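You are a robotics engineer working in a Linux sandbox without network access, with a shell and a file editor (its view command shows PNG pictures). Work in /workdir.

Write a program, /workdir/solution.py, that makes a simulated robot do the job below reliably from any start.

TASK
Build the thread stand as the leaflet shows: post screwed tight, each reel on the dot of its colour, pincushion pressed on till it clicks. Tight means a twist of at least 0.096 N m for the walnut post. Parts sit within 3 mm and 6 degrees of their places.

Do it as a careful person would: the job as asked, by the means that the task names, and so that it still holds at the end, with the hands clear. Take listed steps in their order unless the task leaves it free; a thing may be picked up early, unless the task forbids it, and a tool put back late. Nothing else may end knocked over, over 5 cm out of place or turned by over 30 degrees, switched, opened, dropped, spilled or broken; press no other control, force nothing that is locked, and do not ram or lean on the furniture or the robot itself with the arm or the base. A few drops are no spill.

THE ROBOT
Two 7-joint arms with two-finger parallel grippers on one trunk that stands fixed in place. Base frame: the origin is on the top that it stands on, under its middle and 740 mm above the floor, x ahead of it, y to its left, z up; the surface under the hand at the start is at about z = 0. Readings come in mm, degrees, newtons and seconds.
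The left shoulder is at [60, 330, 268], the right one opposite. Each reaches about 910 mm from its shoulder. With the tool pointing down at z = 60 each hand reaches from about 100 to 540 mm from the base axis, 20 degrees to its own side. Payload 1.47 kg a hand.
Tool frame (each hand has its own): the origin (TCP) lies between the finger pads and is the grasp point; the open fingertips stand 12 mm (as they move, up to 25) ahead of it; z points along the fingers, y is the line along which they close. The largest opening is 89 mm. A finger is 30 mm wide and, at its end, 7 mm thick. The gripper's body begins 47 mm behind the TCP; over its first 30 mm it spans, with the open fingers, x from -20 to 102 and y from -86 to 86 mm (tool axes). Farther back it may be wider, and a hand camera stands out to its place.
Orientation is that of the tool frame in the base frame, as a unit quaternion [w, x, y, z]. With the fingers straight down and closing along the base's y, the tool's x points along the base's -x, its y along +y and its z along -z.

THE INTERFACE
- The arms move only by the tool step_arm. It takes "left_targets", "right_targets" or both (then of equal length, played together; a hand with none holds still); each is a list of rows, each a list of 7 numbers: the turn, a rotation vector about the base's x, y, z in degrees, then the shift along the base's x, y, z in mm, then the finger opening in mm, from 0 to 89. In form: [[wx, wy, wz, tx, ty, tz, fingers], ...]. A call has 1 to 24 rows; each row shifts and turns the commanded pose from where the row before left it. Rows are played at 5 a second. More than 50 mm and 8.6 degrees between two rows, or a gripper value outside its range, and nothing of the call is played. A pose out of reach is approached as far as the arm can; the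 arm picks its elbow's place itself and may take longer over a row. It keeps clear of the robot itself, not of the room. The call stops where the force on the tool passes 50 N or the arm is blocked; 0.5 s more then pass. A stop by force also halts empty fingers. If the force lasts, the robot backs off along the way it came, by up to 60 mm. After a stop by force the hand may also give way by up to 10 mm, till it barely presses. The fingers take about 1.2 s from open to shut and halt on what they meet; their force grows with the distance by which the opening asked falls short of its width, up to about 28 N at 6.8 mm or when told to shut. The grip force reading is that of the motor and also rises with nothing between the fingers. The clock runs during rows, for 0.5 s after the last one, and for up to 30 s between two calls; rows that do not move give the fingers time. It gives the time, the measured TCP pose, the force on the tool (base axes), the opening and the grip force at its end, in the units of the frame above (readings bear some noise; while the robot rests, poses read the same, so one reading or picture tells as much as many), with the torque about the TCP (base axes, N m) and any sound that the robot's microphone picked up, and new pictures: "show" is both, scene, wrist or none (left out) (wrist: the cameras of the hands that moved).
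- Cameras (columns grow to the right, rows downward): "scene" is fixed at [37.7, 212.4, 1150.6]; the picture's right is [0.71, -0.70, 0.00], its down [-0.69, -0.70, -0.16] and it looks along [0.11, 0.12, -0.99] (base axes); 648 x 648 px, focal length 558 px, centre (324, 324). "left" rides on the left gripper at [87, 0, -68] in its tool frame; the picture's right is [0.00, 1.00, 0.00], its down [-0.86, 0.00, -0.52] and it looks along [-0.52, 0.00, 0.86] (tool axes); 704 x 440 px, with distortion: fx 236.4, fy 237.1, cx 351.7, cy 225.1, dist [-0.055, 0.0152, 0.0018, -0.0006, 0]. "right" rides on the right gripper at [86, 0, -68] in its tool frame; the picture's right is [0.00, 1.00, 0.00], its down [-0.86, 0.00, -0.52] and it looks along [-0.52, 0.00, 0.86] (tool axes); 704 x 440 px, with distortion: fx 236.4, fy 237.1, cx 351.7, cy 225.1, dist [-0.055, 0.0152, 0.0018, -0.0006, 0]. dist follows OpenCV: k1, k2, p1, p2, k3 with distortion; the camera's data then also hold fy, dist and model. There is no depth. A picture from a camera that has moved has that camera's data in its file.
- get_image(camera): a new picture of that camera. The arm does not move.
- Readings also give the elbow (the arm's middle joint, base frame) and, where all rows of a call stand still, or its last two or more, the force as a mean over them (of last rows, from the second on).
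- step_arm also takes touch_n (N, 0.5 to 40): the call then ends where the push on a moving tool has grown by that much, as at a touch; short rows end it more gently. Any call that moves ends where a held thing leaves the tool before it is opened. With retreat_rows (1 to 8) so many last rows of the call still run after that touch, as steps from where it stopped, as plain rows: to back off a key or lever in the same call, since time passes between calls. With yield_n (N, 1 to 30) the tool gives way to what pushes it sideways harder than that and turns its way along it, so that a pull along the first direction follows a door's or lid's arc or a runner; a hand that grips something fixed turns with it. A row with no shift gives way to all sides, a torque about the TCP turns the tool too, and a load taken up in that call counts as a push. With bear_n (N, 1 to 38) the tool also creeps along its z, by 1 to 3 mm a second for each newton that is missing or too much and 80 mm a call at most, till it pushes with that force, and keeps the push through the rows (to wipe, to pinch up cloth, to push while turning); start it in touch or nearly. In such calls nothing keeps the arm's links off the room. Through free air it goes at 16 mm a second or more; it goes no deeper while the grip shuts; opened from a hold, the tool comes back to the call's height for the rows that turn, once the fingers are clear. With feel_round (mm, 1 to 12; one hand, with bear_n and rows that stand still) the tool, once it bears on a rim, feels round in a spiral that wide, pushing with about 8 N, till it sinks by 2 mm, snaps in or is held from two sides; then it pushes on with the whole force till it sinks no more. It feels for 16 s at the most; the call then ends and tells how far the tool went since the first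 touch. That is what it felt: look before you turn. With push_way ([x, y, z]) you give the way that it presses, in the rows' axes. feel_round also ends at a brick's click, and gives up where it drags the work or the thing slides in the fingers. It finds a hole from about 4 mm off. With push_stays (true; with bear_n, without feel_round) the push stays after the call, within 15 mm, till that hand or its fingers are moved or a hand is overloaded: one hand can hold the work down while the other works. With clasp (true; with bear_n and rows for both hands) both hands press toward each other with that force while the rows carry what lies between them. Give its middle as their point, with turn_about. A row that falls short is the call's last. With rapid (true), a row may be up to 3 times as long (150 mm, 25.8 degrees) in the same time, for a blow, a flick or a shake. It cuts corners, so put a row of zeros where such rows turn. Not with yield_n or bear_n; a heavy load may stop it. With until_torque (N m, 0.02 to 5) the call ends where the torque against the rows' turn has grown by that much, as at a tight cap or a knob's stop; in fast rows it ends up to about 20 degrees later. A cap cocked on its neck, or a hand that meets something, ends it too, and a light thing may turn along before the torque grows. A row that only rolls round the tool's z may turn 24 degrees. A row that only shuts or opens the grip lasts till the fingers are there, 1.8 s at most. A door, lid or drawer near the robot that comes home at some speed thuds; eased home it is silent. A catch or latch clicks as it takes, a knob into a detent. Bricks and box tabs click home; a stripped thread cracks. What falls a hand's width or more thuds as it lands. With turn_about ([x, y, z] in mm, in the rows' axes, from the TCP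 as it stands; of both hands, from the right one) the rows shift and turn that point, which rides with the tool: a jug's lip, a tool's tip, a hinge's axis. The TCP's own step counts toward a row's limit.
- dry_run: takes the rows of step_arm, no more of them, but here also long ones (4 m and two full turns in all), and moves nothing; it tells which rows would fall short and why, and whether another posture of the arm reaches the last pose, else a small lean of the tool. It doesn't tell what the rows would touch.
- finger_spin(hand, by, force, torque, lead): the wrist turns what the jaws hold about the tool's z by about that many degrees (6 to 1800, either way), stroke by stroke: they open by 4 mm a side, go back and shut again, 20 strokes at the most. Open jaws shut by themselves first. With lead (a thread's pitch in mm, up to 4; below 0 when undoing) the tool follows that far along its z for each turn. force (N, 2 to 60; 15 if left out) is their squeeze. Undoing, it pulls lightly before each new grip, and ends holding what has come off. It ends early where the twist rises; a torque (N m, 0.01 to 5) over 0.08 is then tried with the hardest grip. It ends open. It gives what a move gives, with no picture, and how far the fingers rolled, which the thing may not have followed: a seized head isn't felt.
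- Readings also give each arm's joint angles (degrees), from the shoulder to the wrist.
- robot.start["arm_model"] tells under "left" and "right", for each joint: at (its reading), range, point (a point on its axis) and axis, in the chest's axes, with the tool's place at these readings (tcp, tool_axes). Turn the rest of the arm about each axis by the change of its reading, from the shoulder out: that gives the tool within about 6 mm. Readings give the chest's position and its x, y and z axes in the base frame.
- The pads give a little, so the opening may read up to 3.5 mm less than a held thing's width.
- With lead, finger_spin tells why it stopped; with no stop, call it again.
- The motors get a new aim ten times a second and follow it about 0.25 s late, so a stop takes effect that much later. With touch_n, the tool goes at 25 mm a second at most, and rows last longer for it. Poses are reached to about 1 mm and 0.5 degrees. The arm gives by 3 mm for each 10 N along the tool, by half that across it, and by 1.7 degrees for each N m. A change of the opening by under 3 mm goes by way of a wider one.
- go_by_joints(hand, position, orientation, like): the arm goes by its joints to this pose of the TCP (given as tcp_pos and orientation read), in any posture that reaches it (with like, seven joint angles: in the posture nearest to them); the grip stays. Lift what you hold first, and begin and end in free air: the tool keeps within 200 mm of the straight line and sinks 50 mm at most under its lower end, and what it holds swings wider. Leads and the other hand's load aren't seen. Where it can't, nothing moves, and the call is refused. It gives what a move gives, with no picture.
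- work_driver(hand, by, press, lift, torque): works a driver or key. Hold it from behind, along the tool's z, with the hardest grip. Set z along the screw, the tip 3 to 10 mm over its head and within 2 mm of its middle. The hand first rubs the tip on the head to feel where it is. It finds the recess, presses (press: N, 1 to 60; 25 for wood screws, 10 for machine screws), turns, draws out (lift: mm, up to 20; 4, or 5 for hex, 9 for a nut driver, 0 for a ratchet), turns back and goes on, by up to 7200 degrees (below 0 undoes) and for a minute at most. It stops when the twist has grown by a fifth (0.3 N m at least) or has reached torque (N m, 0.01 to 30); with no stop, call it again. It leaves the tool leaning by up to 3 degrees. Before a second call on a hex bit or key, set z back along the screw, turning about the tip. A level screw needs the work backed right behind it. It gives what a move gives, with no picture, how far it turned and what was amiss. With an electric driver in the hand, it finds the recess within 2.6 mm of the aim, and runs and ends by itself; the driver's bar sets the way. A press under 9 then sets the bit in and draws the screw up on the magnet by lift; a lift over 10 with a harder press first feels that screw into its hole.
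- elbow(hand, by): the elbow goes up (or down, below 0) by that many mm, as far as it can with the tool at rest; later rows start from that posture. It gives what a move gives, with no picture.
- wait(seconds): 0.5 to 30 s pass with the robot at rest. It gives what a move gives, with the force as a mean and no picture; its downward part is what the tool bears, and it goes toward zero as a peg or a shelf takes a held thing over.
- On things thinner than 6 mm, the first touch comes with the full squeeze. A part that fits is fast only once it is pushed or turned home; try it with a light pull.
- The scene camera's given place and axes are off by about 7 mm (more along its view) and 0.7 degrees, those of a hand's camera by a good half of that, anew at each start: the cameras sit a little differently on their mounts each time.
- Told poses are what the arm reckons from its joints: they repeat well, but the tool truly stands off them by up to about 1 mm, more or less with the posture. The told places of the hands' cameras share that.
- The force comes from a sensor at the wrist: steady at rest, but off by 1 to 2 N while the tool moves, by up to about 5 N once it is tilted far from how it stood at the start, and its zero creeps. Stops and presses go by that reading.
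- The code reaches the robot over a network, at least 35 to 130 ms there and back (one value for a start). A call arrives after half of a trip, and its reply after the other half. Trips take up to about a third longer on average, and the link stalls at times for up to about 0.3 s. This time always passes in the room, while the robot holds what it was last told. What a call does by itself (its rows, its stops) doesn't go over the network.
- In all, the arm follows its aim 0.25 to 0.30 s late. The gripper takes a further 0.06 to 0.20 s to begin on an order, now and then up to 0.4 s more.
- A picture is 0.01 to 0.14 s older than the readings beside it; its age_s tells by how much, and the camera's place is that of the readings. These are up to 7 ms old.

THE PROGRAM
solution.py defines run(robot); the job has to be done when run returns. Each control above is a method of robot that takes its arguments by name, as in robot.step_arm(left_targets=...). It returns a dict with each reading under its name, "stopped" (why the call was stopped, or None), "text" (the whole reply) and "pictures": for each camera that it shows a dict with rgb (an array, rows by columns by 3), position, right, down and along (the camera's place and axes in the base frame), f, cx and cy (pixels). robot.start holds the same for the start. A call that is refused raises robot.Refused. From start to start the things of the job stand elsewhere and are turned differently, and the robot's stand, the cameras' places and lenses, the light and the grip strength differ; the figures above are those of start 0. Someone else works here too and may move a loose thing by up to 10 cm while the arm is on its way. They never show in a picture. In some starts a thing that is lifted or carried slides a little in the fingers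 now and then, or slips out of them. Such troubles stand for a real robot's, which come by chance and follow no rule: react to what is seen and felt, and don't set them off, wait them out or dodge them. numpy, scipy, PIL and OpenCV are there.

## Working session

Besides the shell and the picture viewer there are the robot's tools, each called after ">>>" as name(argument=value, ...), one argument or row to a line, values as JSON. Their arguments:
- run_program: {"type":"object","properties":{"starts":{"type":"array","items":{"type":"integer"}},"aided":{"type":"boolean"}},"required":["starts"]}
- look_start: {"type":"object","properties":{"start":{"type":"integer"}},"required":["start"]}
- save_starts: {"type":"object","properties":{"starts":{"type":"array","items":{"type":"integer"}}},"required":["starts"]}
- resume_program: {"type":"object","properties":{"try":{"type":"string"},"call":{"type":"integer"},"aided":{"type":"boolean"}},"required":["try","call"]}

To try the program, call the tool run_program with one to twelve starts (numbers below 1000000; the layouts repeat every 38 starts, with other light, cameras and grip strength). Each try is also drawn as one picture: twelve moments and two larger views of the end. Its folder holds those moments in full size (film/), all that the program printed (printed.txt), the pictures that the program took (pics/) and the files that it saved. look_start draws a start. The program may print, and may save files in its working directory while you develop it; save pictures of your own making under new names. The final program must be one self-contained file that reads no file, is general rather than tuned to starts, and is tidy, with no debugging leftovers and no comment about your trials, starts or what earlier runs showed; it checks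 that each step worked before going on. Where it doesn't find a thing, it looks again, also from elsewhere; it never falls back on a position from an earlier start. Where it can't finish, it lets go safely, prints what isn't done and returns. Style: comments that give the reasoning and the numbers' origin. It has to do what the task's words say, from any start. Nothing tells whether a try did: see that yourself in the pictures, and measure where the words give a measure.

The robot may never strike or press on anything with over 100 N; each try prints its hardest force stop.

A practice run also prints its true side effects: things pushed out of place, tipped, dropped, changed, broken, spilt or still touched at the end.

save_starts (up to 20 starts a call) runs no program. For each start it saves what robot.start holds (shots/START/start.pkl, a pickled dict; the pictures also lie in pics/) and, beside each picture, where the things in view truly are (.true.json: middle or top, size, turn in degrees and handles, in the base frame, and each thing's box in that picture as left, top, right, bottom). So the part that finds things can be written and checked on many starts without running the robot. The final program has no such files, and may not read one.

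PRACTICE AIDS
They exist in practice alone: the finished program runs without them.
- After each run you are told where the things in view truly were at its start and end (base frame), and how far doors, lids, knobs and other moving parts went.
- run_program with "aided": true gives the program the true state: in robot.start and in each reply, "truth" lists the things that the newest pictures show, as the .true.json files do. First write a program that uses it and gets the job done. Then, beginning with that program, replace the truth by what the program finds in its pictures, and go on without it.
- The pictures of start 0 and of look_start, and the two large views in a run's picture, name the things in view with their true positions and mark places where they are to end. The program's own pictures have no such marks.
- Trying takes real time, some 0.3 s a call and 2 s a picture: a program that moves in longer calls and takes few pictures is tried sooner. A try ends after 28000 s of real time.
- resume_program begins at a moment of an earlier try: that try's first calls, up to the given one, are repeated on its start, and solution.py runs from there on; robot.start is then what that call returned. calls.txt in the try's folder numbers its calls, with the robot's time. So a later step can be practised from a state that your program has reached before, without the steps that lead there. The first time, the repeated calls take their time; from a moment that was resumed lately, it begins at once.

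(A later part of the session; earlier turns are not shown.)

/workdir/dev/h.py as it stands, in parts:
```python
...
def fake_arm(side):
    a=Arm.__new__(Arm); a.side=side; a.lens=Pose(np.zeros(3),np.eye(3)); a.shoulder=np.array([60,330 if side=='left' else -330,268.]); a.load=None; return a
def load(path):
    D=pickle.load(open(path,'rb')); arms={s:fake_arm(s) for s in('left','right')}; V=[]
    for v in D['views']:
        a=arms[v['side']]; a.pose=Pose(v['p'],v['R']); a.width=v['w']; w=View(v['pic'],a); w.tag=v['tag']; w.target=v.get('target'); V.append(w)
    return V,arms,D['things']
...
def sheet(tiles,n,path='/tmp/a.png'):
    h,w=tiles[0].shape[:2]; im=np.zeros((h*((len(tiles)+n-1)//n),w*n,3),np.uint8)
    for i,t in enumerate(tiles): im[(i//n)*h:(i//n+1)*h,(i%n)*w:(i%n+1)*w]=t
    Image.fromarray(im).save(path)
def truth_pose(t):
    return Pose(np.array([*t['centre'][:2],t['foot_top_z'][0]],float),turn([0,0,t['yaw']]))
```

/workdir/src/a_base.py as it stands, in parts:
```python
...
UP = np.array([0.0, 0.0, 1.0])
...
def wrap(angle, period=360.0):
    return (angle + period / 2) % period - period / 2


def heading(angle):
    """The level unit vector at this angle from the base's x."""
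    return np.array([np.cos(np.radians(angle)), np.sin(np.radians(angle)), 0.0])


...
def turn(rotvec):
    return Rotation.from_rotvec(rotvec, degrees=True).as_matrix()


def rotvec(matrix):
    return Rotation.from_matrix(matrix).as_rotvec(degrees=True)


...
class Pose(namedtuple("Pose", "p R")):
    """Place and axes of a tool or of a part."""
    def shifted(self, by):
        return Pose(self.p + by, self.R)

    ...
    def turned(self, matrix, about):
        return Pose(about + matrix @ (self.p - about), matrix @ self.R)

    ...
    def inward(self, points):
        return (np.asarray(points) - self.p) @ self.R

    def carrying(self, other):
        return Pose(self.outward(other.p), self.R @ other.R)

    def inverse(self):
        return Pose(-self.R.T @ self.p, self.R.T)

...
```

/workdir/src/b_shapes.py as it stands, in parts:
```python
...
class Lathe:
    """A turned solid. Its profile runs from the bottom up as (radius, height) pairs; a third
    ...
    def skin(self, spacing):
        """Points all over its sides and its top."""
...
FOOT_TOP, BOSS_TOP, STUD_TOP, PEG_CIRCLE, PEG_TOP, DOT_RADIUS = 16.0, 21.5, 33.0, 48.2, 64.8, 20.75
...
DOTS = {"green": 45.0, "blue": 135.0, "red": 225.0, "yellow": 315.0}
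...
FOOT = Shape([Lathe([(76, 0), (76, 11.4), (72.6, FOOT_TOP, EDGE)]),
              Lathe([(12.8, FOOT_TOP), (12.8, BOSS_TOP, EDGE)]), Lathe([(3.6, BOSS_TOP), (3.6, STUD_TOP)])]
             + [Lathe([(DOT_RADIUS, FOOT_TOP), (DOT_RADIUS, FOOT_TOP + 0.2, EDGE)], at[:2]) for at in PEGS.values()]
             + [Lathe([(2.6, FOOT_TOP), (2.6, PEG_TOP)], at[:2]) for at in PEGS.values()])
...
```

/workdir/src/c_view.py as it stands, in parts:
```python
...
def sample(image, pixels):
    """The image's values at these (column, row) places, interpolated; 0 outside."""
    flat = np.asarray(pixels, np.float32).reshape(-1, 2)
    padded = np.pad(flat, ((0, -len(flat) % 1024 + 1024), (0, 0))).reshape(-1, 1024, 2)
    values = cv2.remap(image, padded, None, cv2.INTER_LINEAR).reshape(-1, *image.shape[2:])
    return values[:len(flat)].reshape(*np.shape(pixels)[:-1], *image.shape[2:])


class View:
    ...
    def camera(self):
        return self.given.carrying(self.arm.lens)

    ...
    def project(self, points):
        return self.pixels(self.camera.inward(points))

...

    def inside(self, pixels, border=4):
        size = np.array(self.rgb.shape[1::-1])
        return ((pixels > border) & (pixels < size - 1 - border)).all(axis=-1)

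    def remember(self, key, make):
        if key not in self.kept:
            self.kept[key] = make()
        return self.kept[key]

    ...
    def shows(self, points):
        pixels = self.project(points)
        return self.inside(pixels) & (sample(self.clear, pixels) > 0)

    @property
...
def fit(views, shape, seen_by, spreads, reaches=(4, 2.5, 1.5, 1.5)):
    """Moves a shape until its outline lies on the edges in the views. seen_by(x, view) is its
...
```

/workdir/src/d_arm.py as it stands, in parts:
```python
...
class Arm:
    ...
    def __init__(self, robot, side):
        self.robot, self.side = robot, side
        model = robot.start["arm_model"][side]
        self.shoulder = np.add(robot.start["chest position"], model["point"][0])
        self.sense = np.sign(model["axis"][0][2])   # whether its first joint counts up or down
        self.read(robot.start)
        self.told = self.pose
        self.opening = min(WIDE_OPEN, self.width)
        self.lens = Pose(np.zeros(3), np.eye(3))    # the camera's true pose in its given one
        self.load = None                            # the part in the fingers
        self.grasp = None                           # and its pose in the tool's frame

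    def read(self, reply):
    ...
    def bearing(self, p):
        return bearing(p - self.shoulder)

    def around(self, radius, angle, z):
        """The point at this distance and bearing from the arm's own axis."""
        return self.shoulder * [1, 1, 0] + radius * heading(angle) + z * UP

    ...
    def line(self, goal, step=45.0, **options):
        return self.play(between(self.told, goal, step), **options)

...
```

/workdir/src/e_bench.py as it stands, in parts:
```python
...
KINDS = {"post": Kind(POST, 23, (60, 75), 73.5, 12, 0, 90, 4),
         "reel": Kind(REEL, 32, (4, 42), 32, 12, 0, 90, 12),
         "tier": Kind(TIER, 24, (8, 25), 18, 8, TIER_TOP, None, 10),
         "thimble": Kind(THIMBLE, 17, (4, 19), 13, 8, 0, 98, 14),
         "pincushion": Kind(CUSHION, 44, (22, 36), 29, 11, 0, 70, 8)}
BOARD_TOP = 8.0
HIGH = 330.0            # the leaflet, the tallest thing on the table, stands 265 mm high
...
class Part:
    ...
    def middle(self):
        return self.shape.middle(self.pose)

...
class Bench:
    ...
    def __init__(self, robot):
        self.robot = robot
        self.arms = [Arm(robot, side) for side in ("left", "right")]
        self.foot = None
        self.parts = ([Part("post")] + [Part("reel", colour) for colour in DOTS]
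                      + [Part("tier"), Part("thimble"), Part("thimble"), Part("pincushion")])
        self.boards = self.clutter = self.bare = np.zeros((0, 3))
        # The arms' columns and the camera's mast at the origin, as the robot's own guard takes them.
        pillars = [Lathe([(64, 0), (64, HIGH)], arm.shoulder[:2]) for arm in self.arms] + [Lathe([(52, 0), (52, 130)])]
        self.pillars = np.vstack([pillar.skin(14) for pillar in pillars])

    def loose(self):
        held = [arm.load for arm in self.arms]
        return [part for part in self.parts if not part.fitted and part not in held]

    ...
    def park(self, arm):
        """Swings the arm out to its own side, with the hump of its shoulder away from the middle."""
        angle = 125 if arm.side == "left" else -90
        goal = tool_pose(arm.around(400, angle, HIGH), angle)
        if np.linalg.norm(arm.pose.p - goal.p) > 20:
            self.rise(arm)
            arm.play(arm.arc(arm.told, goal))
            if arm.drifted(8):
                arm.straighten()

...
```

```bash
cd /workdir && cat > src/f_sight.py <<'EOF'


# ---------------------------------------------------------------- finding things

def table_grid(step, middle=(425, 0), reach=(575, 850)):
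    """Points on the table; by default all that the hands can reach."""
    x, y = (np.arange(c - r, c + r + 0.1, step) for c, r in zip(middle, np.broadcast_to(reach, 2)))
    return np.stack(np.meshgrid(x, y, [0.0], indexing="ij"), axis=-1)[:, :, 0]


def gather(views, points, image_of):
    """What each view shows at these points, and a weight that is 0 where it can't see them and
    grows with the number of pixels that it has for a patch of the table."""
    values, weights = [], []
    for view in views:
        pixels, way = view.project(points), view.camera.p - points
        distance = np.linalg.norm(way, axis=-1)
        shown = view.inside(pixels) & (sample(view.clear, pixels) > 0) & ~view.behind_pillars(points)
        values.append(sample(image_of(view), pixels))
        weights.append(shown * way[..., 2].clip(0) * (400 / distance) ** 3 / 400)
    return np.array(values), np.array(weights)


def blend(views, points, image_of):
    """The weighted mean of what the views show at these points, and its weight."""
    values, weights = gather(views, points, image_of)
    total = weights.sum(axis=0)
    return np.einsum("v...c,v...->...c", values, weights / np.maximum(total, 1e-6)), total


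def peaks(scores, least, apart):
    """Indices of the local maxima, best first."""
    found = np.argwhere((scores == ndimage.maximum_filter(scores, 2 * apart + 1)) & (scores > least))
    return [tuple(at) for at in found[np.argsort(-scores[tuple(found.T)])]]


def settle(views, shape, pose, spreads, reaches=(4, 2.5, 1.5, 1.5), axes=np.eye(3)):
    """Fits a pose to the edges. `spreads` tell how far it may shift along the axes and turn about them."""
    def moved(x):
        return pose.turned(turn(axes @ x[3:]), shape.middle(pose)).shifted(axes @ x[:3])

    x, support = fit(views, shape, lambda x, view: view.camera.inverse().carrying(moved(x)), spreads, reaches)
    return moved(x), support


def nearest_views(views, point, count):
    return sorted([view for view in views if view.shows(point[None])[0]],
                  key=lambda view: np.linalg.norm(view.camera.p - point))[:count]


def find_foot(views):
    """The foot is where a blue dot faces a yellow one, and a red dot a green one."""
    step = 5
    grid = table_grid(step)
    tones, _ = blend(views, grid + FOOT_TOP * UP, lambda view: view.tones)
    _, redness, blueness = np.moveaxis(cv2.GaussianBlur(tones, (0, 0), 8 / step), -1, 0)
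    yaws, scores = range(0, 360, 10), []
    for yaw in yaws:
        def at(plane, colour):
            return np.roll(plane, -np.round(PEG_CIRCLE * heading(yaw + DOTS[colour])[:2] / step).astype(int), (0, 1))
        scores.append(np.min([at(blueness, "blue") - at(blueness, "yellow"), at(redness, "red") - at(redness, "green"),
                              2 * (at(blueness, "blue") - at(blueness, "red")),
                              2 * (at(redness, "yellow") - at(redness, "green"))], axis=0))
    for cell in peaks(np.max(scores, axis=0), 0.15, 8)[:4]:
        guess = Pose(grid[cell], turn(yaws[np.argmax([score[cell] for score in scores])] * UP))
        for view in nearest_views(views, guess.p + FOOT_TOP * UP, 3):
            pose, support = settle([view], FOOT, guess, [10, 10, 6, 0.01, 0.01, 6], (8, 5, 3, 2, 1.5))
            if support > 0.5:
                return Pose(pose.p * [1, 1, 0], pose.R)
    return None


def calibrate(arm, views, foot):
    """Finds how the arm's camera really sits from pictures of the foot: as the hand turns and
    sinks, an error of the mount would make the foot seem to wander."""
    def unpack(x):
        return Pose(x[:3], turn(x[3:6])), Pose(foot.p + [*x[6:8], 0], turn(x[8] * UP) @ foot.R)

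    def seen_by(x, view):
        lens, pose = unpack(x)
        return view.given.carrying(lens).inverse().carrying(pose)

    x, support = fit(views, FOOT, seen_by, [6, 6, 6, 1, 1, 1, 8, 8, 3], (14, 10, 7, 5, 3, 2, 1.5, 1.5))
    arm.lens, foot = unpack(x)
    return foot, support
EOF
python - <<'EOF'
s=open('/workdir/src/c_view.py').read()
s=s.replace('''    def inside(self, pixels''','''    def behind_pillars(self, points):
        """Which points the arms' columns or the mast hide, or are inside them."""
        way = (self.camera.p - points)[..., :2]
        hidden = False
        for pillar in self.arm.pillars:
            offset = pillar.at[:2] - points[..., :2]
            share = ((offset * way).sum(axis=-1) / ((way ** 2).sum(axis=-1) + 1e-6)).clip(0, 1)
            hidden |= np.linalg.norm(offset - share[..., None] * way, axis=-1) < pillar.r[0] - 8
        return hidden

    def inside(self, pixels''')
s=s.replace('''        return self.inside(pixels) & (sample(self.clear, pixels) > 0)
''','''        return self.inside(pixels) & (sample(self.clear, pixels) > 0) & ~self.behind_pillars(points)
''')
open('/workdir/src/c_view.py','w').write(s)
s=open('/workdir/src/f_sight.py').read()
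s=s.replace('''        pixels, way = view.project(points), view.camera.p - points
        distance = np.linalg.norm(way, axis=-1)
        shown = view.inside(pixels) & (sample(view.clear, pixels) > 0) & ~view.behind_pillars(points)
        values.append(sample(image_of(view), pixels))
        weights.append(shown * way[..., 2].clip(0) * (400 / distance) ** 3 / 400)''','''        way = (view.camera.p - points) / 400
        values.append(sample(image_of(view), view.project(points)))
        weights.append(view.shows(points) * way[..., 2].clip(0) / np.linalg.norm(way, axis=-1) ** 3)''')
open('/workdir/src/f_sight.py','w').write(s)
s=open('/workdir/src/d_arm.py').read()
s=s.replace('''        self.read(robot.start)
        self.told''','''        # The arms' columns and the scene camera's mast, as thick as the robot's own guard takes them.
        self.pillars = [Lathe([(64, 0), (64, 330)], self.shoulder[:2] * [1, flip]) for flip in (1, -1)]
        self.pillars.append(Lathe([(52, 0), (52, 130)]))
        self.read(robot.start)
        self.told''')
open('/workdir/src/d_arm.py','w').write(s)
s=open('/workdir/src/e_bench.py').read()
a=s.index("        # The arms' columns and"); b=s.index("    def loose")
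s=s[:a]+"        self.pillars = np.vstack([pillar.skin(14) for pillar in self.arms[0].pillars])\n\n"+s[b:]
s=s.replace("arm.around(400, angle, HIGH)","arm.around(540, angle, HIGH)")
open('/workdir/src/e_bench.py','w').write(s)
s=open('/workdir/dev/h.py').read()
s=s.replace("a.load=None; return a","a.load=None; a.pillars=[Lathe([(64,0),(64,330)],(60,y)) for y in(330,-330)]+[Lathe([(52,0),(52,130)])]; return a")
open('/workdir/dev/h.py','w').write(s)
EOF
cat > dev/t4.py <<'EOF'
from h import *
import time
L={}
for f in sorted(glob.glob('/workdir/runs/008_*/data.pkl')):
    V,arms,things=load(f); t0=time.time()
    F=truth_pose([t for t in things if 'foot' in t['name']][0])
    foot=find_foot([v for v in V if v.tag=='survey'])
    print(f[14:-9],None if foot is None else (foot.p-F.p,round(wrap(bearing(foot.R[:,0])-bearing(F.R[:,0])),1)),round(time.time()-t0,1))
    for side,a in arms.items():
        vs=[v for v in V if v.tag=='cal' and v.arm is a]
        if not vs: L[f,side]=(np.zeros(3),np.eye(3)); continue
        g,sup=calibrate(a,vs,foot); L[f,side]=tuple(a.lens)
        print('    ',side,len(vs),g.p-F.p,round(wrap(bearing(g.R[:,0])-bearing(F.R[:,0])),1),round(sup,2),a.lens.p,rotvec(a.lens.R),round(time.time()-t0,1))
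pickle.dump(L,open('/tmp/lens2.pkl','wb'))
EOF
cd dev; python t4.py
```

```text
008_start11 (array([-9.28,  0.78, -0.  ]), 0.2) 1.3
     left 5 [1.   1.12 0.  ] 0.3 0.85 [-6.33  0.66 -0.84] [-0.46  0.3   0.26] 1.8
     right 5 [0.18 1.07 0.  ] 0.5 0.87 [ 4.8   3.18 -9.92] [ 0.23  0.62 -0.04] 2.4
008_start12 (array([-4.54,  3.36, -0.  ]), 0.3) 1.2
     left 5 [-1.39  0.51  0.  ] 1.0 0.87 [ 4.86 -2.43 -6.13] [-0.33  0.06 -0.67] 1.8
     right 5 [-0.19 -0.43  0.  ] 0.3 0.87 [-1.12 -4.13  2.06] [-0.45  0.26  0.05] 2.3
008_start14 (array([-3.57, -2.46, -0.  ]), -0.1) 1.2
     left 4 [-0.26  0.43  0.  ] 0.3 0.86 [ 2.5  -3.75  5.15] [-0.19  0.25 -0.16] 1.7
     right 5 [-0.56  0.58  0.  ] -0.2 0.87 [-2.71 -1.56 -2.23] [ 0.15 -0.13  0.07] 2.2
008_start15 (array([-3.47,  2.58, -0.  ]), 0.2) 1.2
     left 5 [-1.48  0.71  0.  ] 0.0 0.87 [-1.86  0.43 -0.25] [ 0.25 -0.05  0.23] 1.7
     right 5 [-1.01  0.05  0.  ] 0.6 0.84 [ 0.73  3.64 -6.61] [ 0.25  0.28 -0.25] 2.3
008_start18 (array([-1.65,  4.02,  0.  ]), -0.3) 1.2
     left 5 [ 1.24 -0.46  0.  ] 0.1 0.86 [ 1.59 -1.49 -0.08] [ 0.25  0.36 -0.39] 1.7
     right 5 [1.17 0.24 0.  ] -0.0 0.88 [-0.19  0.98 -5.7 ] [-0.49  0.1   0.05] 2.3
008_start2 (array([-6.39, 12.17,  0.  ]), 0.6) 1.2
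     left 5 [1.21 0.52 0.  ] 0.6 0.87 [-0.03 -1.15 -7.75] [-0.39  0.24 -0.42] 1.7
     right 5 [-0.32  0.53  0.  ] 2.0 0.87 [ 6.22 -3.13 -1.01] [-0.2   1.03 -1.04] 2.3
008_start22 (array([-7.08,  0.53, -0.  ]), 0.5) 1.2
     left 5 [-0.5   0.63  0.  ] 0.9 0.84 [-0.84  0.17 -0.23] [-0.21  0.12 -0.51] 1.7
     right 5 [-0.46 -0.8   0.  ] -0.2 0.8 [ 3.74 -2.79 -4.34] [ 0.25 -0.49  0.43] 2.3
008_start25 (array([ 2.51,  1.59, -0.  ]), 0.3) 1.2
     right 5 [ 0.28 -0.56  0.  ] 0.1 0.84 [-2.03  6.37 -1.07] [0.03 0.53 0.24] 1.7
008_start3 (array([ 0.33, -0.96, -0.  ]), 0.6) 1.2
     left 5 [ 0.39 -1.08  0.  ] 0.6 0.89 [ 1.76 -1.96  0.76] [-0.23  0.13  0.13] 1.7
     right 5 [0.26 0.43 0.  ] 0.5 0.85 [ 2.34 -0.3  -9.36] [-0.19  0.45 -0.2 ] 2.3
008_start32 (array([-0.7 , -1.67, -0.  ]), 0.2) 1.1
     left 5 [-1.86 -0.28  0.  ] 0.1 0.83 [-2.85 -2.12 -8.73] [-0.67  0.41  0.27] 1.6
     right 5 [ 0.   -0.79  0.  ] 0.2 0.86 [-0.25 -1.79 -5.31] [-0.34  0.12  0.19] 2.1
008_start36 (array([-5.32, -1.34, -0.  ]), -0.3) 1.1
     left 5 [-0.33 -2.57  0.  ] -0.6 0.85 [ 5.71  0.95 -0.62] [ 0.04 -0.04  0.03] 1.5
     right 5 [ 0.31 -1.3   0.  ] 0.1 0.86 [-1.07 -1.82 -7.03] [ 0.09  0.26 -0.31] 1.9
008_start4 (array([ 0.58,  0.08, -0.  ]), -0.3) 1.0
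     left 5 [ 0.56 -1.38  0.  ] -0.1 0.87 [-6.08 -0.4  -2.51] [-0.24  0.11  0.2 ] 1.5
     right 5 [ 0.28 -0.45  0.  ] -0.5 0.85 [-0.04 -2.48 -0.34] [-0.29 -0.03  0.16] 2.0
```

```bash
cd /workdir && cat > dev/t4.py <<'EOF'
from h import *
L={}
for f in sorted(glob.glob('/workdir/runs/008_*/data.pkl')):
    V,arms,things=load(f)
    F=truth_pose([t for t in things if 'foot' in t['name']][0])
    foot=find_foot([v for v in V if v.tag=='survey']); o=[]
    for side,a in arms.items():
        vs=[v for v in V if v.tag=='cal' and v.arm is a]
        if vs: foot,sup=calibrate(a,vs,foot)
        vs+=nearest_views([v for v in V if v.tag=='survey' and v.arm is a],foot.p,3)
        g,sup=calibrate(a,vs,foot); L[f,side]=tuple(a.lens)
        o+=[(g.p-F.p)[:2],round(wrap(bearing(g.R[:,0])-bearing(F.R[:,0])),1),round(sup,2),rotvec(a.lens.R)]
    L[f]=tuple(g); print(f[14:-9],*o)
pickle.dump(L,open('/tmp/lens2.pkl','wb'))
EOF
cat >> dev/h.py <<'EOF'
def load2(s):
    f=f'/workdir/runs/008_start{s}/data.pkl'; L=pickle.load(open('/tmp/lens2.pkl','rb')); V,arms,things=load(f)
    for side,a in arms.items(): a.lens=Pose(*L[f,side])
    return V,arms,things,Pose(*L[f])
S8=[2,4,11,12,14,15,18,22,25,32,36,3]
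EOF
cat > dev/t5.py <<'EOF'
from h import *
def corners(view):
    def make():
        t=cv2.GaussianBlur(view.tones*np.float32([1,2.5,2]),(0,0),1.0)
        gx,gy=cv2.Scharr(t,-1,1,0)/32,cv2.Scharr(t,-1,0,1)/32
        soft=1/((gx*gx+gy*gy).sum(-1)+0.04**2)
        xx,yy,xy=[cv2.GaussianBlur((a*b).sum(-1)*soft,(0,0),4) for a,b in((gx,gx),(gy,gy),(gx,gy))]
        return (xx+yy-np.hypot(xx-yy,2*xy))[...,None]
    return view.remember('corners',make)
tiles=[]
for s in map(int,sys.argv[1:]):
    V,arms,things,foot=load2(s); g=table_grid(3)
    m,w=blend(V,g+4*UP,lambda v:v.tones)
    D=m[...,1]+0.55*m[...,2]
    im=np.dstack([150+110*(m[...,0]+m[...,1]),150+110*m[...,0],110+110*(m[...,0]+m[...,2])]).clip(0,255).astype(np.uint8)
    c,_=blend(V,g+22*UP,corners); c=c[...,0]
    ci=np.dstack([(c*500).clip(0,255)]*3).astype(np.uint8); ci[...,2]=np.maximum(ci[...,2],90*((abs(D)<.06)&(m[...,2]<.15)&(w>0))); ci[...,0]=np.maximum(ci[...,0],90*(D>.13))
    for t in things:
        if t['name'].split()[-1] in KINDS: cv2.circle(ci,(int((t['centre'][1]+850)/3),int((t['centre'][0]+150)/3)),10,(0,255,0),1)
    tiles+=[im[::-1,::-1],ci[::-1,::-1]]
sheet(tiles,2)
EOF
cd dev; python t4.py; python t5.py 11 36 25
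```

```text
008_start11 [1.06 1.15] 0.1 0.82 [-0.37  0.18  0.47] [0.21 1.13] 0.0 0.87 [0.06 0.3  0.37]
008_start12 [-1.25  0.7 ] -0.1 0.86 [-0.21 -0.5   0.21] [-0.18 -0.44] -0.0 0.87 [-0.47  0.02  0.33]
008_start14 [-0.29  0.45] 0.1 0.86 [-0.17  0.01 -0.01] [-0.53  0.56] 0.3 0.88 [ 0.18  0.05 -0.31]
008_start15 [-1.58  0.61] -0.0 0.84 [ 0.23 -0.29  0.23] [-0.98  0.09] -0.0 0.83 [0.18 0.03 0.27]
008_start18 [ 1.3  -0.37] -0.2 0.87 [ 0.48  0.28 -0.09] [1.16 0.23] -0.1 0.88 [-0.45  0.01  0.1 ]
008_start2 [1.27 0.52] -0.1 0.86 [-0.55 -0.12  0.17] [-0.3   0.61] -0.0 0.86 [-0.31 -0.1   0.69]
008_start22 [-0.58  0.64] 0.6 0.82 [-0.02  0.02 -0.27] [-0.51 -0.69] 0.4 0.82 [ 0.1  -0.09  0.01]
008_start25 [ 2.5  -0.89] 0.1 0.84 [-0.04 -0.21 -0.24] [ 0.31 -0.45] 0.0 0.84 [0.14 0.37 0.28]
008_start3 [ 0.47 -0.95] -0.1 0.88 [-0.09 -0.2   0.68] [0.28 0.51] -0.0 0.82 [-0.35  0.2   0.25]
008_start32 [-1.8  -0.31] 0.1 0.8 [-0.65  0.44  0.3 ] [ 0.04 -0.75] 0.2 0.85 [-0.39  0.12  0.18]
008_start36 [-0.31 -2.58] -0.5 0.81 [-0.02 -0.07 -0.  ] [ 0.33 -1.26] -0.5 0.84 [ 0.01 -0.01  0.17]
008_start4 [ 0.57 -1.43] -0.1 0.85 [-0.31 -0.04  0.14] [ 0.31 -0.46] -0.1 0.84 [-0.26  0.08 -0.22]
```

View /tmp/a.png

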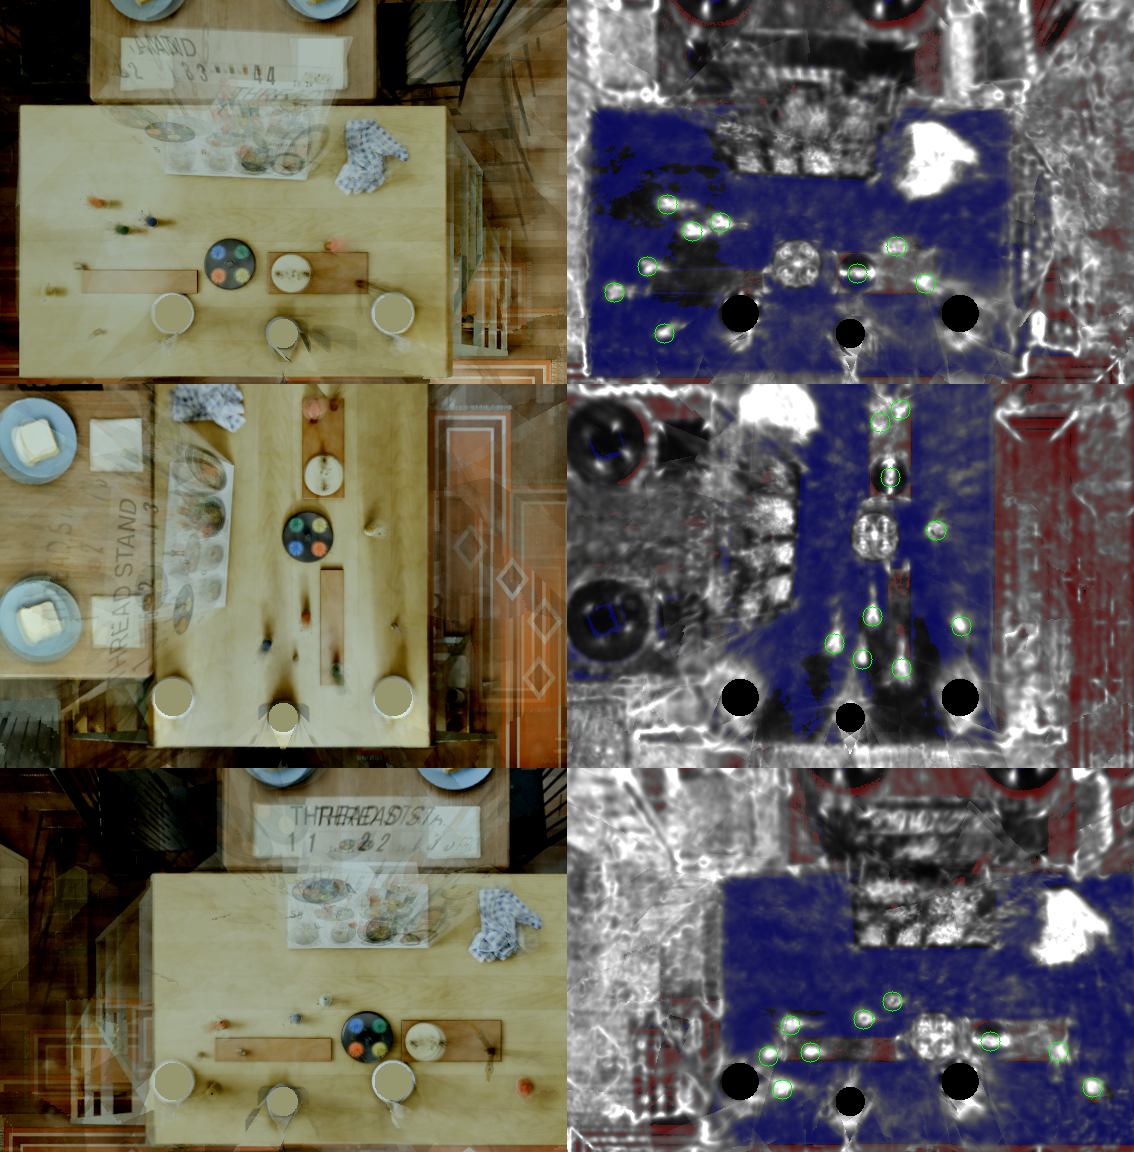

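```bash
cd /workdir/dev && cat > t6.py <<'EOF'
from h import *
im=np.full((700,1400,3),255,np.uint8)
P=lambda R,B,o:(int(o+250+R*900),int(350-B*500))
for s in S8:
    V,arms,things,foot=load2(s); g=table_grid(8)
    parts=np.array([t['centre'] for t in things if t['name'].split()[-1] in list(KINDS)+['foot']])
    far=(cdist(g.reshape(-1,3)[:,:2],parts[:,:2]).min(1)>45).reshape(g.shape[:2])
    for t in things:
        if t['name'].split()[-1] in('tier','foot'): far&=np.hypot(*(g-t['centre'])[...,:2].T).T>90
    board=np.zeros(g.shape[:2],bool); near=board.copy()
    for t in things:
        if 'board' in t['name']:
            l=Pose(np.array(t['centre']),turn([0,0,t['yaw']])).inward(g); e=np.max(abs(l[...,:2])-np.array(t['size'][:2])/2,axis=-1)
            board|=e<-6; near|=(e>8)&(e<150)&(g[...,0]>-50)
            near&=e>8
    near&=~board
    m,w=blend(V,g+4*UP,lambda v:v.tones)
    for mask,col in((near&far&(w>0),(0,0,255)),(board&far&(w>0),(255,0,0))):
        for q in m[mask][::3]: cv2.circle(im,P(q[1],q[2],0),1,col,-1); cv2.circle(im,P(q[1],q[0]*.5,700),1,col,-1)
    print(s,np.percentile(m[near&far&(w>0)],[2,50,98],axis=0).T.ravel(),np.percentile(m[board&far&(w>0)],[2,50,98],axis=0).T.ravel())
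for o in(0,700):
    for R in np.arange(-.2,.5,.1): cv2.line(im,P(R,-1,o),P(R,1,o),(200,200,200)); cv2.putText(im,f'{R:.1f}',P(R,.65,o),0,.4,(0,0,0))
    for B in np.arange(-.6,.7,.2): cv2.line(im,P(-.25,B,o),P(.45,B,o),(200,200,200)); cv2.putText(im,f'{B:.1f}',P(-.25,B,o),0,.4,(0,0,0))
Image.fromarray(im).save('/tmp/a.png')
EOF
python t6.py
```

```text
2 [-0.42  0.02  0.1  -0.02 -0.    0.1  -0.17  0.    0.07] [-0.43 -0.28 -0.21  0.13  0.17  0.25 -0.2  -0.11 -0.05]
4 [-0.28  0.02  0.21 -0.06 -0.    0.08 -0.12  0.01  0.16] [-0.56 -0.14  0.01  0.04  0.11  0.3  -0.21  0.    0.11]
11 [-0.54  0.03  0.19 -0.09 -0.01  0.11 -0.17  0.02  0.21] [-0.59 -0.17  0.09 -0.02  0.13  0.27 -0.18 -0.01  0.15]
12 [-0.41  0.05  0.2  -0.06 -0.01  0.11 -0.16  0.02  0.16] [-0.39 -0.14  0.03  0.01  0.11  0.23 -0.21 -0.04  0.12]
14 [-0.48 -0.01  0.14 -0.04  0.01  0.13 -0.23 -0.02  0.1 ] [-0.61 -0.25 -0.09  0.02  0.14  0.26 -0.2  -0.07  0.02]
15 [-0.3   0.03  0.22 -0.06 -0.01  0.08 -0.12  0.01  0.14] [-0.58 -0.16 -0.03  0.05  0.14  0.28 -0.14 -0.04  0.11]
18 [-0.62 -0.01  0.15 -0.04  0.01  0.14 -0.21 -0.    0.11] [-0.92 -0.32 -0.19  0.09  0.17  0.3  -0.19 -0.05  0.09]
22 [-0.38  0.01  0.08 -0.03 -0.    0.08 -0.14  0.01  0.07] [-0.39 -0.26 -0.17  0.09  0.15  0.21 -0.19 -0.08  0.01]
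25 [-0.54 -0.01  0.2  -0.07  0.01  0.11 -0.16 -0.02  0.18] [-0.59 -0.3  -0.16  0.12  0.18  0.25 -0.13 -0.06  0.02]
32 [-0.34  0.02  0.12 -0.05 -0.    0.09 -0.14  0.01  0.16] [-0.51 -0.28 -0.07  0.03  0.16  0.25 -0.2  -0.09  0.1 ]
36 [-0.56  0.03  0.3  -0.08  0.    0.15 -0.2   0.    0.21] [-0.63 -0.16  0.05  0.02  0.14  0.38 -0.28 -0.01  0.14]
3 [-0.3   0.04  0.19 -0.06 -0.01  0.08 -0.13  0.01  0.15] [-0.49 -0.24 -0.02  0.04  0.16  0.25 -0.16 -0.06  0.08]
```

View /tmp/a.png

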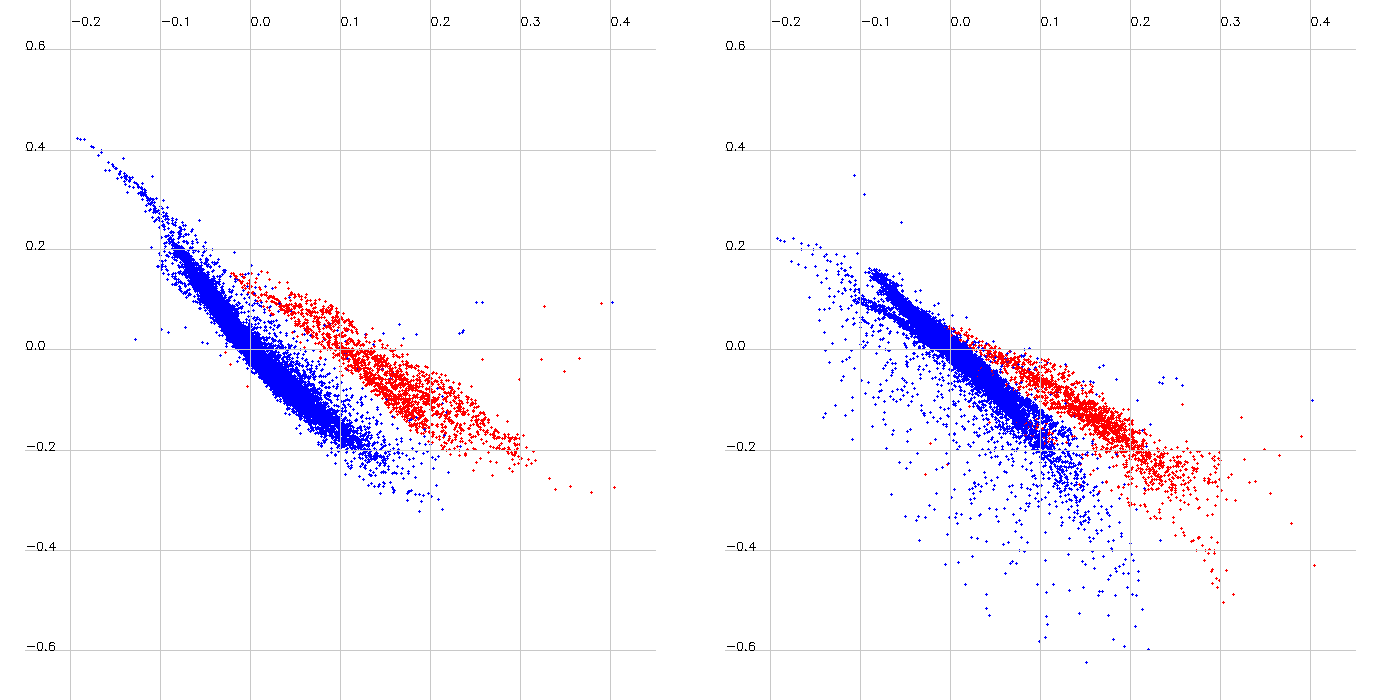

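```bash
cd /workdir && cat >> src/f_sight.py <<'EOF'


def surfaces(tones):
    """Masks of table, board and white stuff. Shade and sheen only make the table's wood more or
    less yellow, which moves its tone along one line; the boards lie 0.07 to 0.2 to the red of it."""
    _, redness, blueness = np.moveaxis(tones, -1, 0)
    russet = redness + 0.55 * blueness
    return (np.abs(russet) < 0.06) & (blueness < 0.24), (russet >= 0.06) & (blueness < 0.2), blueness >= 0.24


def opened(mask, size):
    return cv2.morphologyEx(mask.astype(np.uint8), cv2.MORPH_OPEN, np.ones((size, size))) > 0


def chart(views, foot):
    """Points on the whole table top, on its bare stretches, on the boards, and in the clutter."""
    step = 4
    grid = table_grid(step)
    tones, weight = blend(views, grid + BOARD_TOP / 2 * UP, lambda view: view.tones)
    table, board, _ = surfaces(cv2.GaussianBlur(tones, (0, 0), 0.7))
    # The floor is as red as the boards, so they only count where the table lies round them.
    patches, _ = ndimage.label(opened(table & (weight > 0), 9))
    ring = np.abs(np.linalg.norm(grid - foot.p, axis=-1) - 1.5 * FOOT.radius) < 30
    bare = patches == np.bincount(patches[ring], minlength=2)[1:].argmax() + 1
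    top = cv2.fillConvexPoly(np.zeros(bare.shape, np.uint8), cv2.convexHull(cv2.findNonZero(bare.astype(np.uint8))), 1) > 0
    board = opened(board & top, 8)

    # Leaflet and cloth fill the places that no view can look through to wood, and that look white.
    space = table_grid(20)[:, :, None] + np.arange(30, HIGH - 40, 20)[:, None] * UP

    def signs(view):
        table, board, white = surfaces(cv2.GaussianBlur(view.tones, (0, 0), 1.5))
        white = cv2.morphologyEx(white.astype(np.uint8), cv2.MORPH_CLOSE, np.ones((25, 25))) > 0
        return np.dstack([opened((table | board) & ~white, 15), white]).astype(np.float32)

    values, weights = gather(views, space, signs)
    through, white = np.moveaxis((values * (weights > 0)[..., None]).sum(axis=0), -1, 0)
    filled = (through < 0.5) & (white > 1.5) & (white > 0.6 * (weights > 0).sum(axis=0))
    filled &= top[::20 // step, ::20 // step, None] & ~ndimage.binary_erosion(bare, iterations=3)[::20 // step, ::20 // step, None]
    for pillar in views[0].arm.pillars:
        filled &= np.linalg.norm((space - pillar.at)[..., :2], axis=-1) > 2 * pillar.r[0]
    filled &= np.linalg.norm((space - foot.p)[..., :2], axis=-1) > 1.5 * FOOT.radius
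    return grid[top], grid[bare], grid[board] + BOARD_TOP * UP, space[filled]
EOF
cat > dev/t5.py <<'EOF'
from h import *
import time
tiles=[]
for s in map(int,sys.argv[1:]):
    V,arms,things,foot=load2(s); t0=time.time()
    top,bare,board,cl=chart(V,foot); print(s,time.time()-t0,len(cl))
    im=np.zeros((288,426,3),np.uint8); ix=lambda p:(((p[:,0]+150)/4).astype(int),((p[:,1]+850)/4).astype(int))
    im[ix(top)]=60; im[ix(bare)]=(120,110,60); im[ix(board)]=(160,40,20)
    for p in cl[np.argsort(cl[:,2])]: cv2.circle(im,(int((p[1]+850)/4),int((p[0]+150)/4)),2,(int(p[2]*.9),int(p[2]*.9),255),-1)
    for t in things:
        c=np.array(t['centre']); sz=t['size']; R=turn([0,0,t['yaw']])
        q=[c+R@[a*sz[0]/2,b*sz[1]/2,0] for a,b in((1,1),(1,-1),(-1,-1),(-1,1))]; cv2.polylines(im,[np.int32([((p[1]+850)/4,(p[0]+150)/4) for p in q])],True,(0,255,0),1)
    tiles+=[im[::-1,::-1]]
sheet(tiles,3)
EOF
cd dev; python t5.py 2 4 11 12 14 15 18 22 25 32 36 3
```

```text
2 4.334291458129883 263
4 4.1057024002075195 550
11 2.9242544174194336 858
12 2.647796392440796 1464
14 2.8163795471191406 1042
15 2.9507813453674316 746
18 2.8373751640319824 1730
22 2.73305606842041 200
25 2.1143085956573486 2171
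32 2.8115038871765137 655
36 2.6915318965911865 510
3 2.7874321937561035 799
```

View /tmp/a.png

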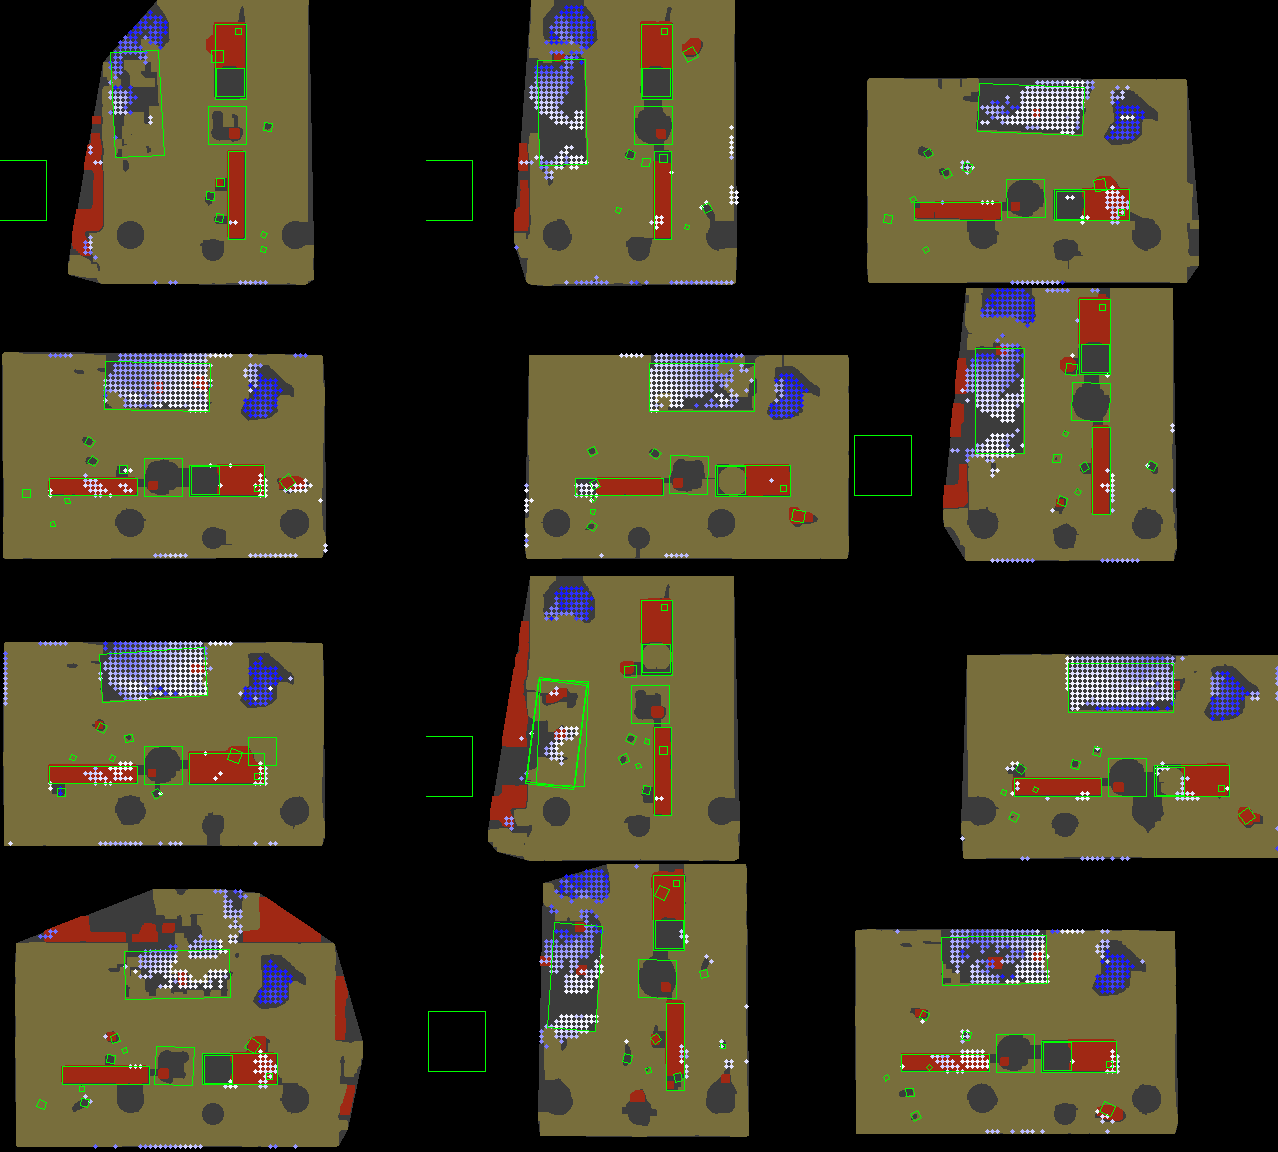

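```bash
cd /workdir/dev && cat > t5.py <<'EOF'
from h import *
def busy(view):
    def make():
        t=cv2.GaussianBlur(view.tones[...,0],(0,0),1.0)
        g=np.hypot(cv2.Scharr(t,-1,1,0),cv2.Scharr(t,-1,0,1))/32
        return np.dstack([cv2.GaussianBlur(g*g/(g*g+0.06**2),(0,0),5),view.tones[...,2]])
    return view.remember('busy',make)
tiles=[]
for s in map(int,sys.argv[1:]):
    V,arms,things,foot=load2(s); g=table_grid(4)
    c,w=blend(V,g,busy)
    c=cv2.GaussianBlur(c,(0,0),4)
    v=c[...,0]+c[...,1].clip(0)
    im=np.dstack([(v*400).clip(0,255)]*3).astype(np.uint8); im[opened(v>.25,22),2]=255; im[opened(v>.25,22),0]//=2
    for t in things:
        c=np.array(t['centre']); sz=t['size']; R=turn([0,0,t['yaw']])
        q=[c+R@[a*sz[0]/2,b*sz[1]/2,0] for a,b in((1,1),(1,-1),(-1,-1),(-1,1))]; cv2.polylines(im,[np.int32([((p[1]+850)/4,(p[0]+150)/4) for p in q])],True,(0,255,0),1)
    tiles+=[im[::-1,::-1]]
sheet(tiles,3)
EOF
python t5.py 2 4 11 12 14 15 18 22 25 32 36 3
```

```text
(no output)
```

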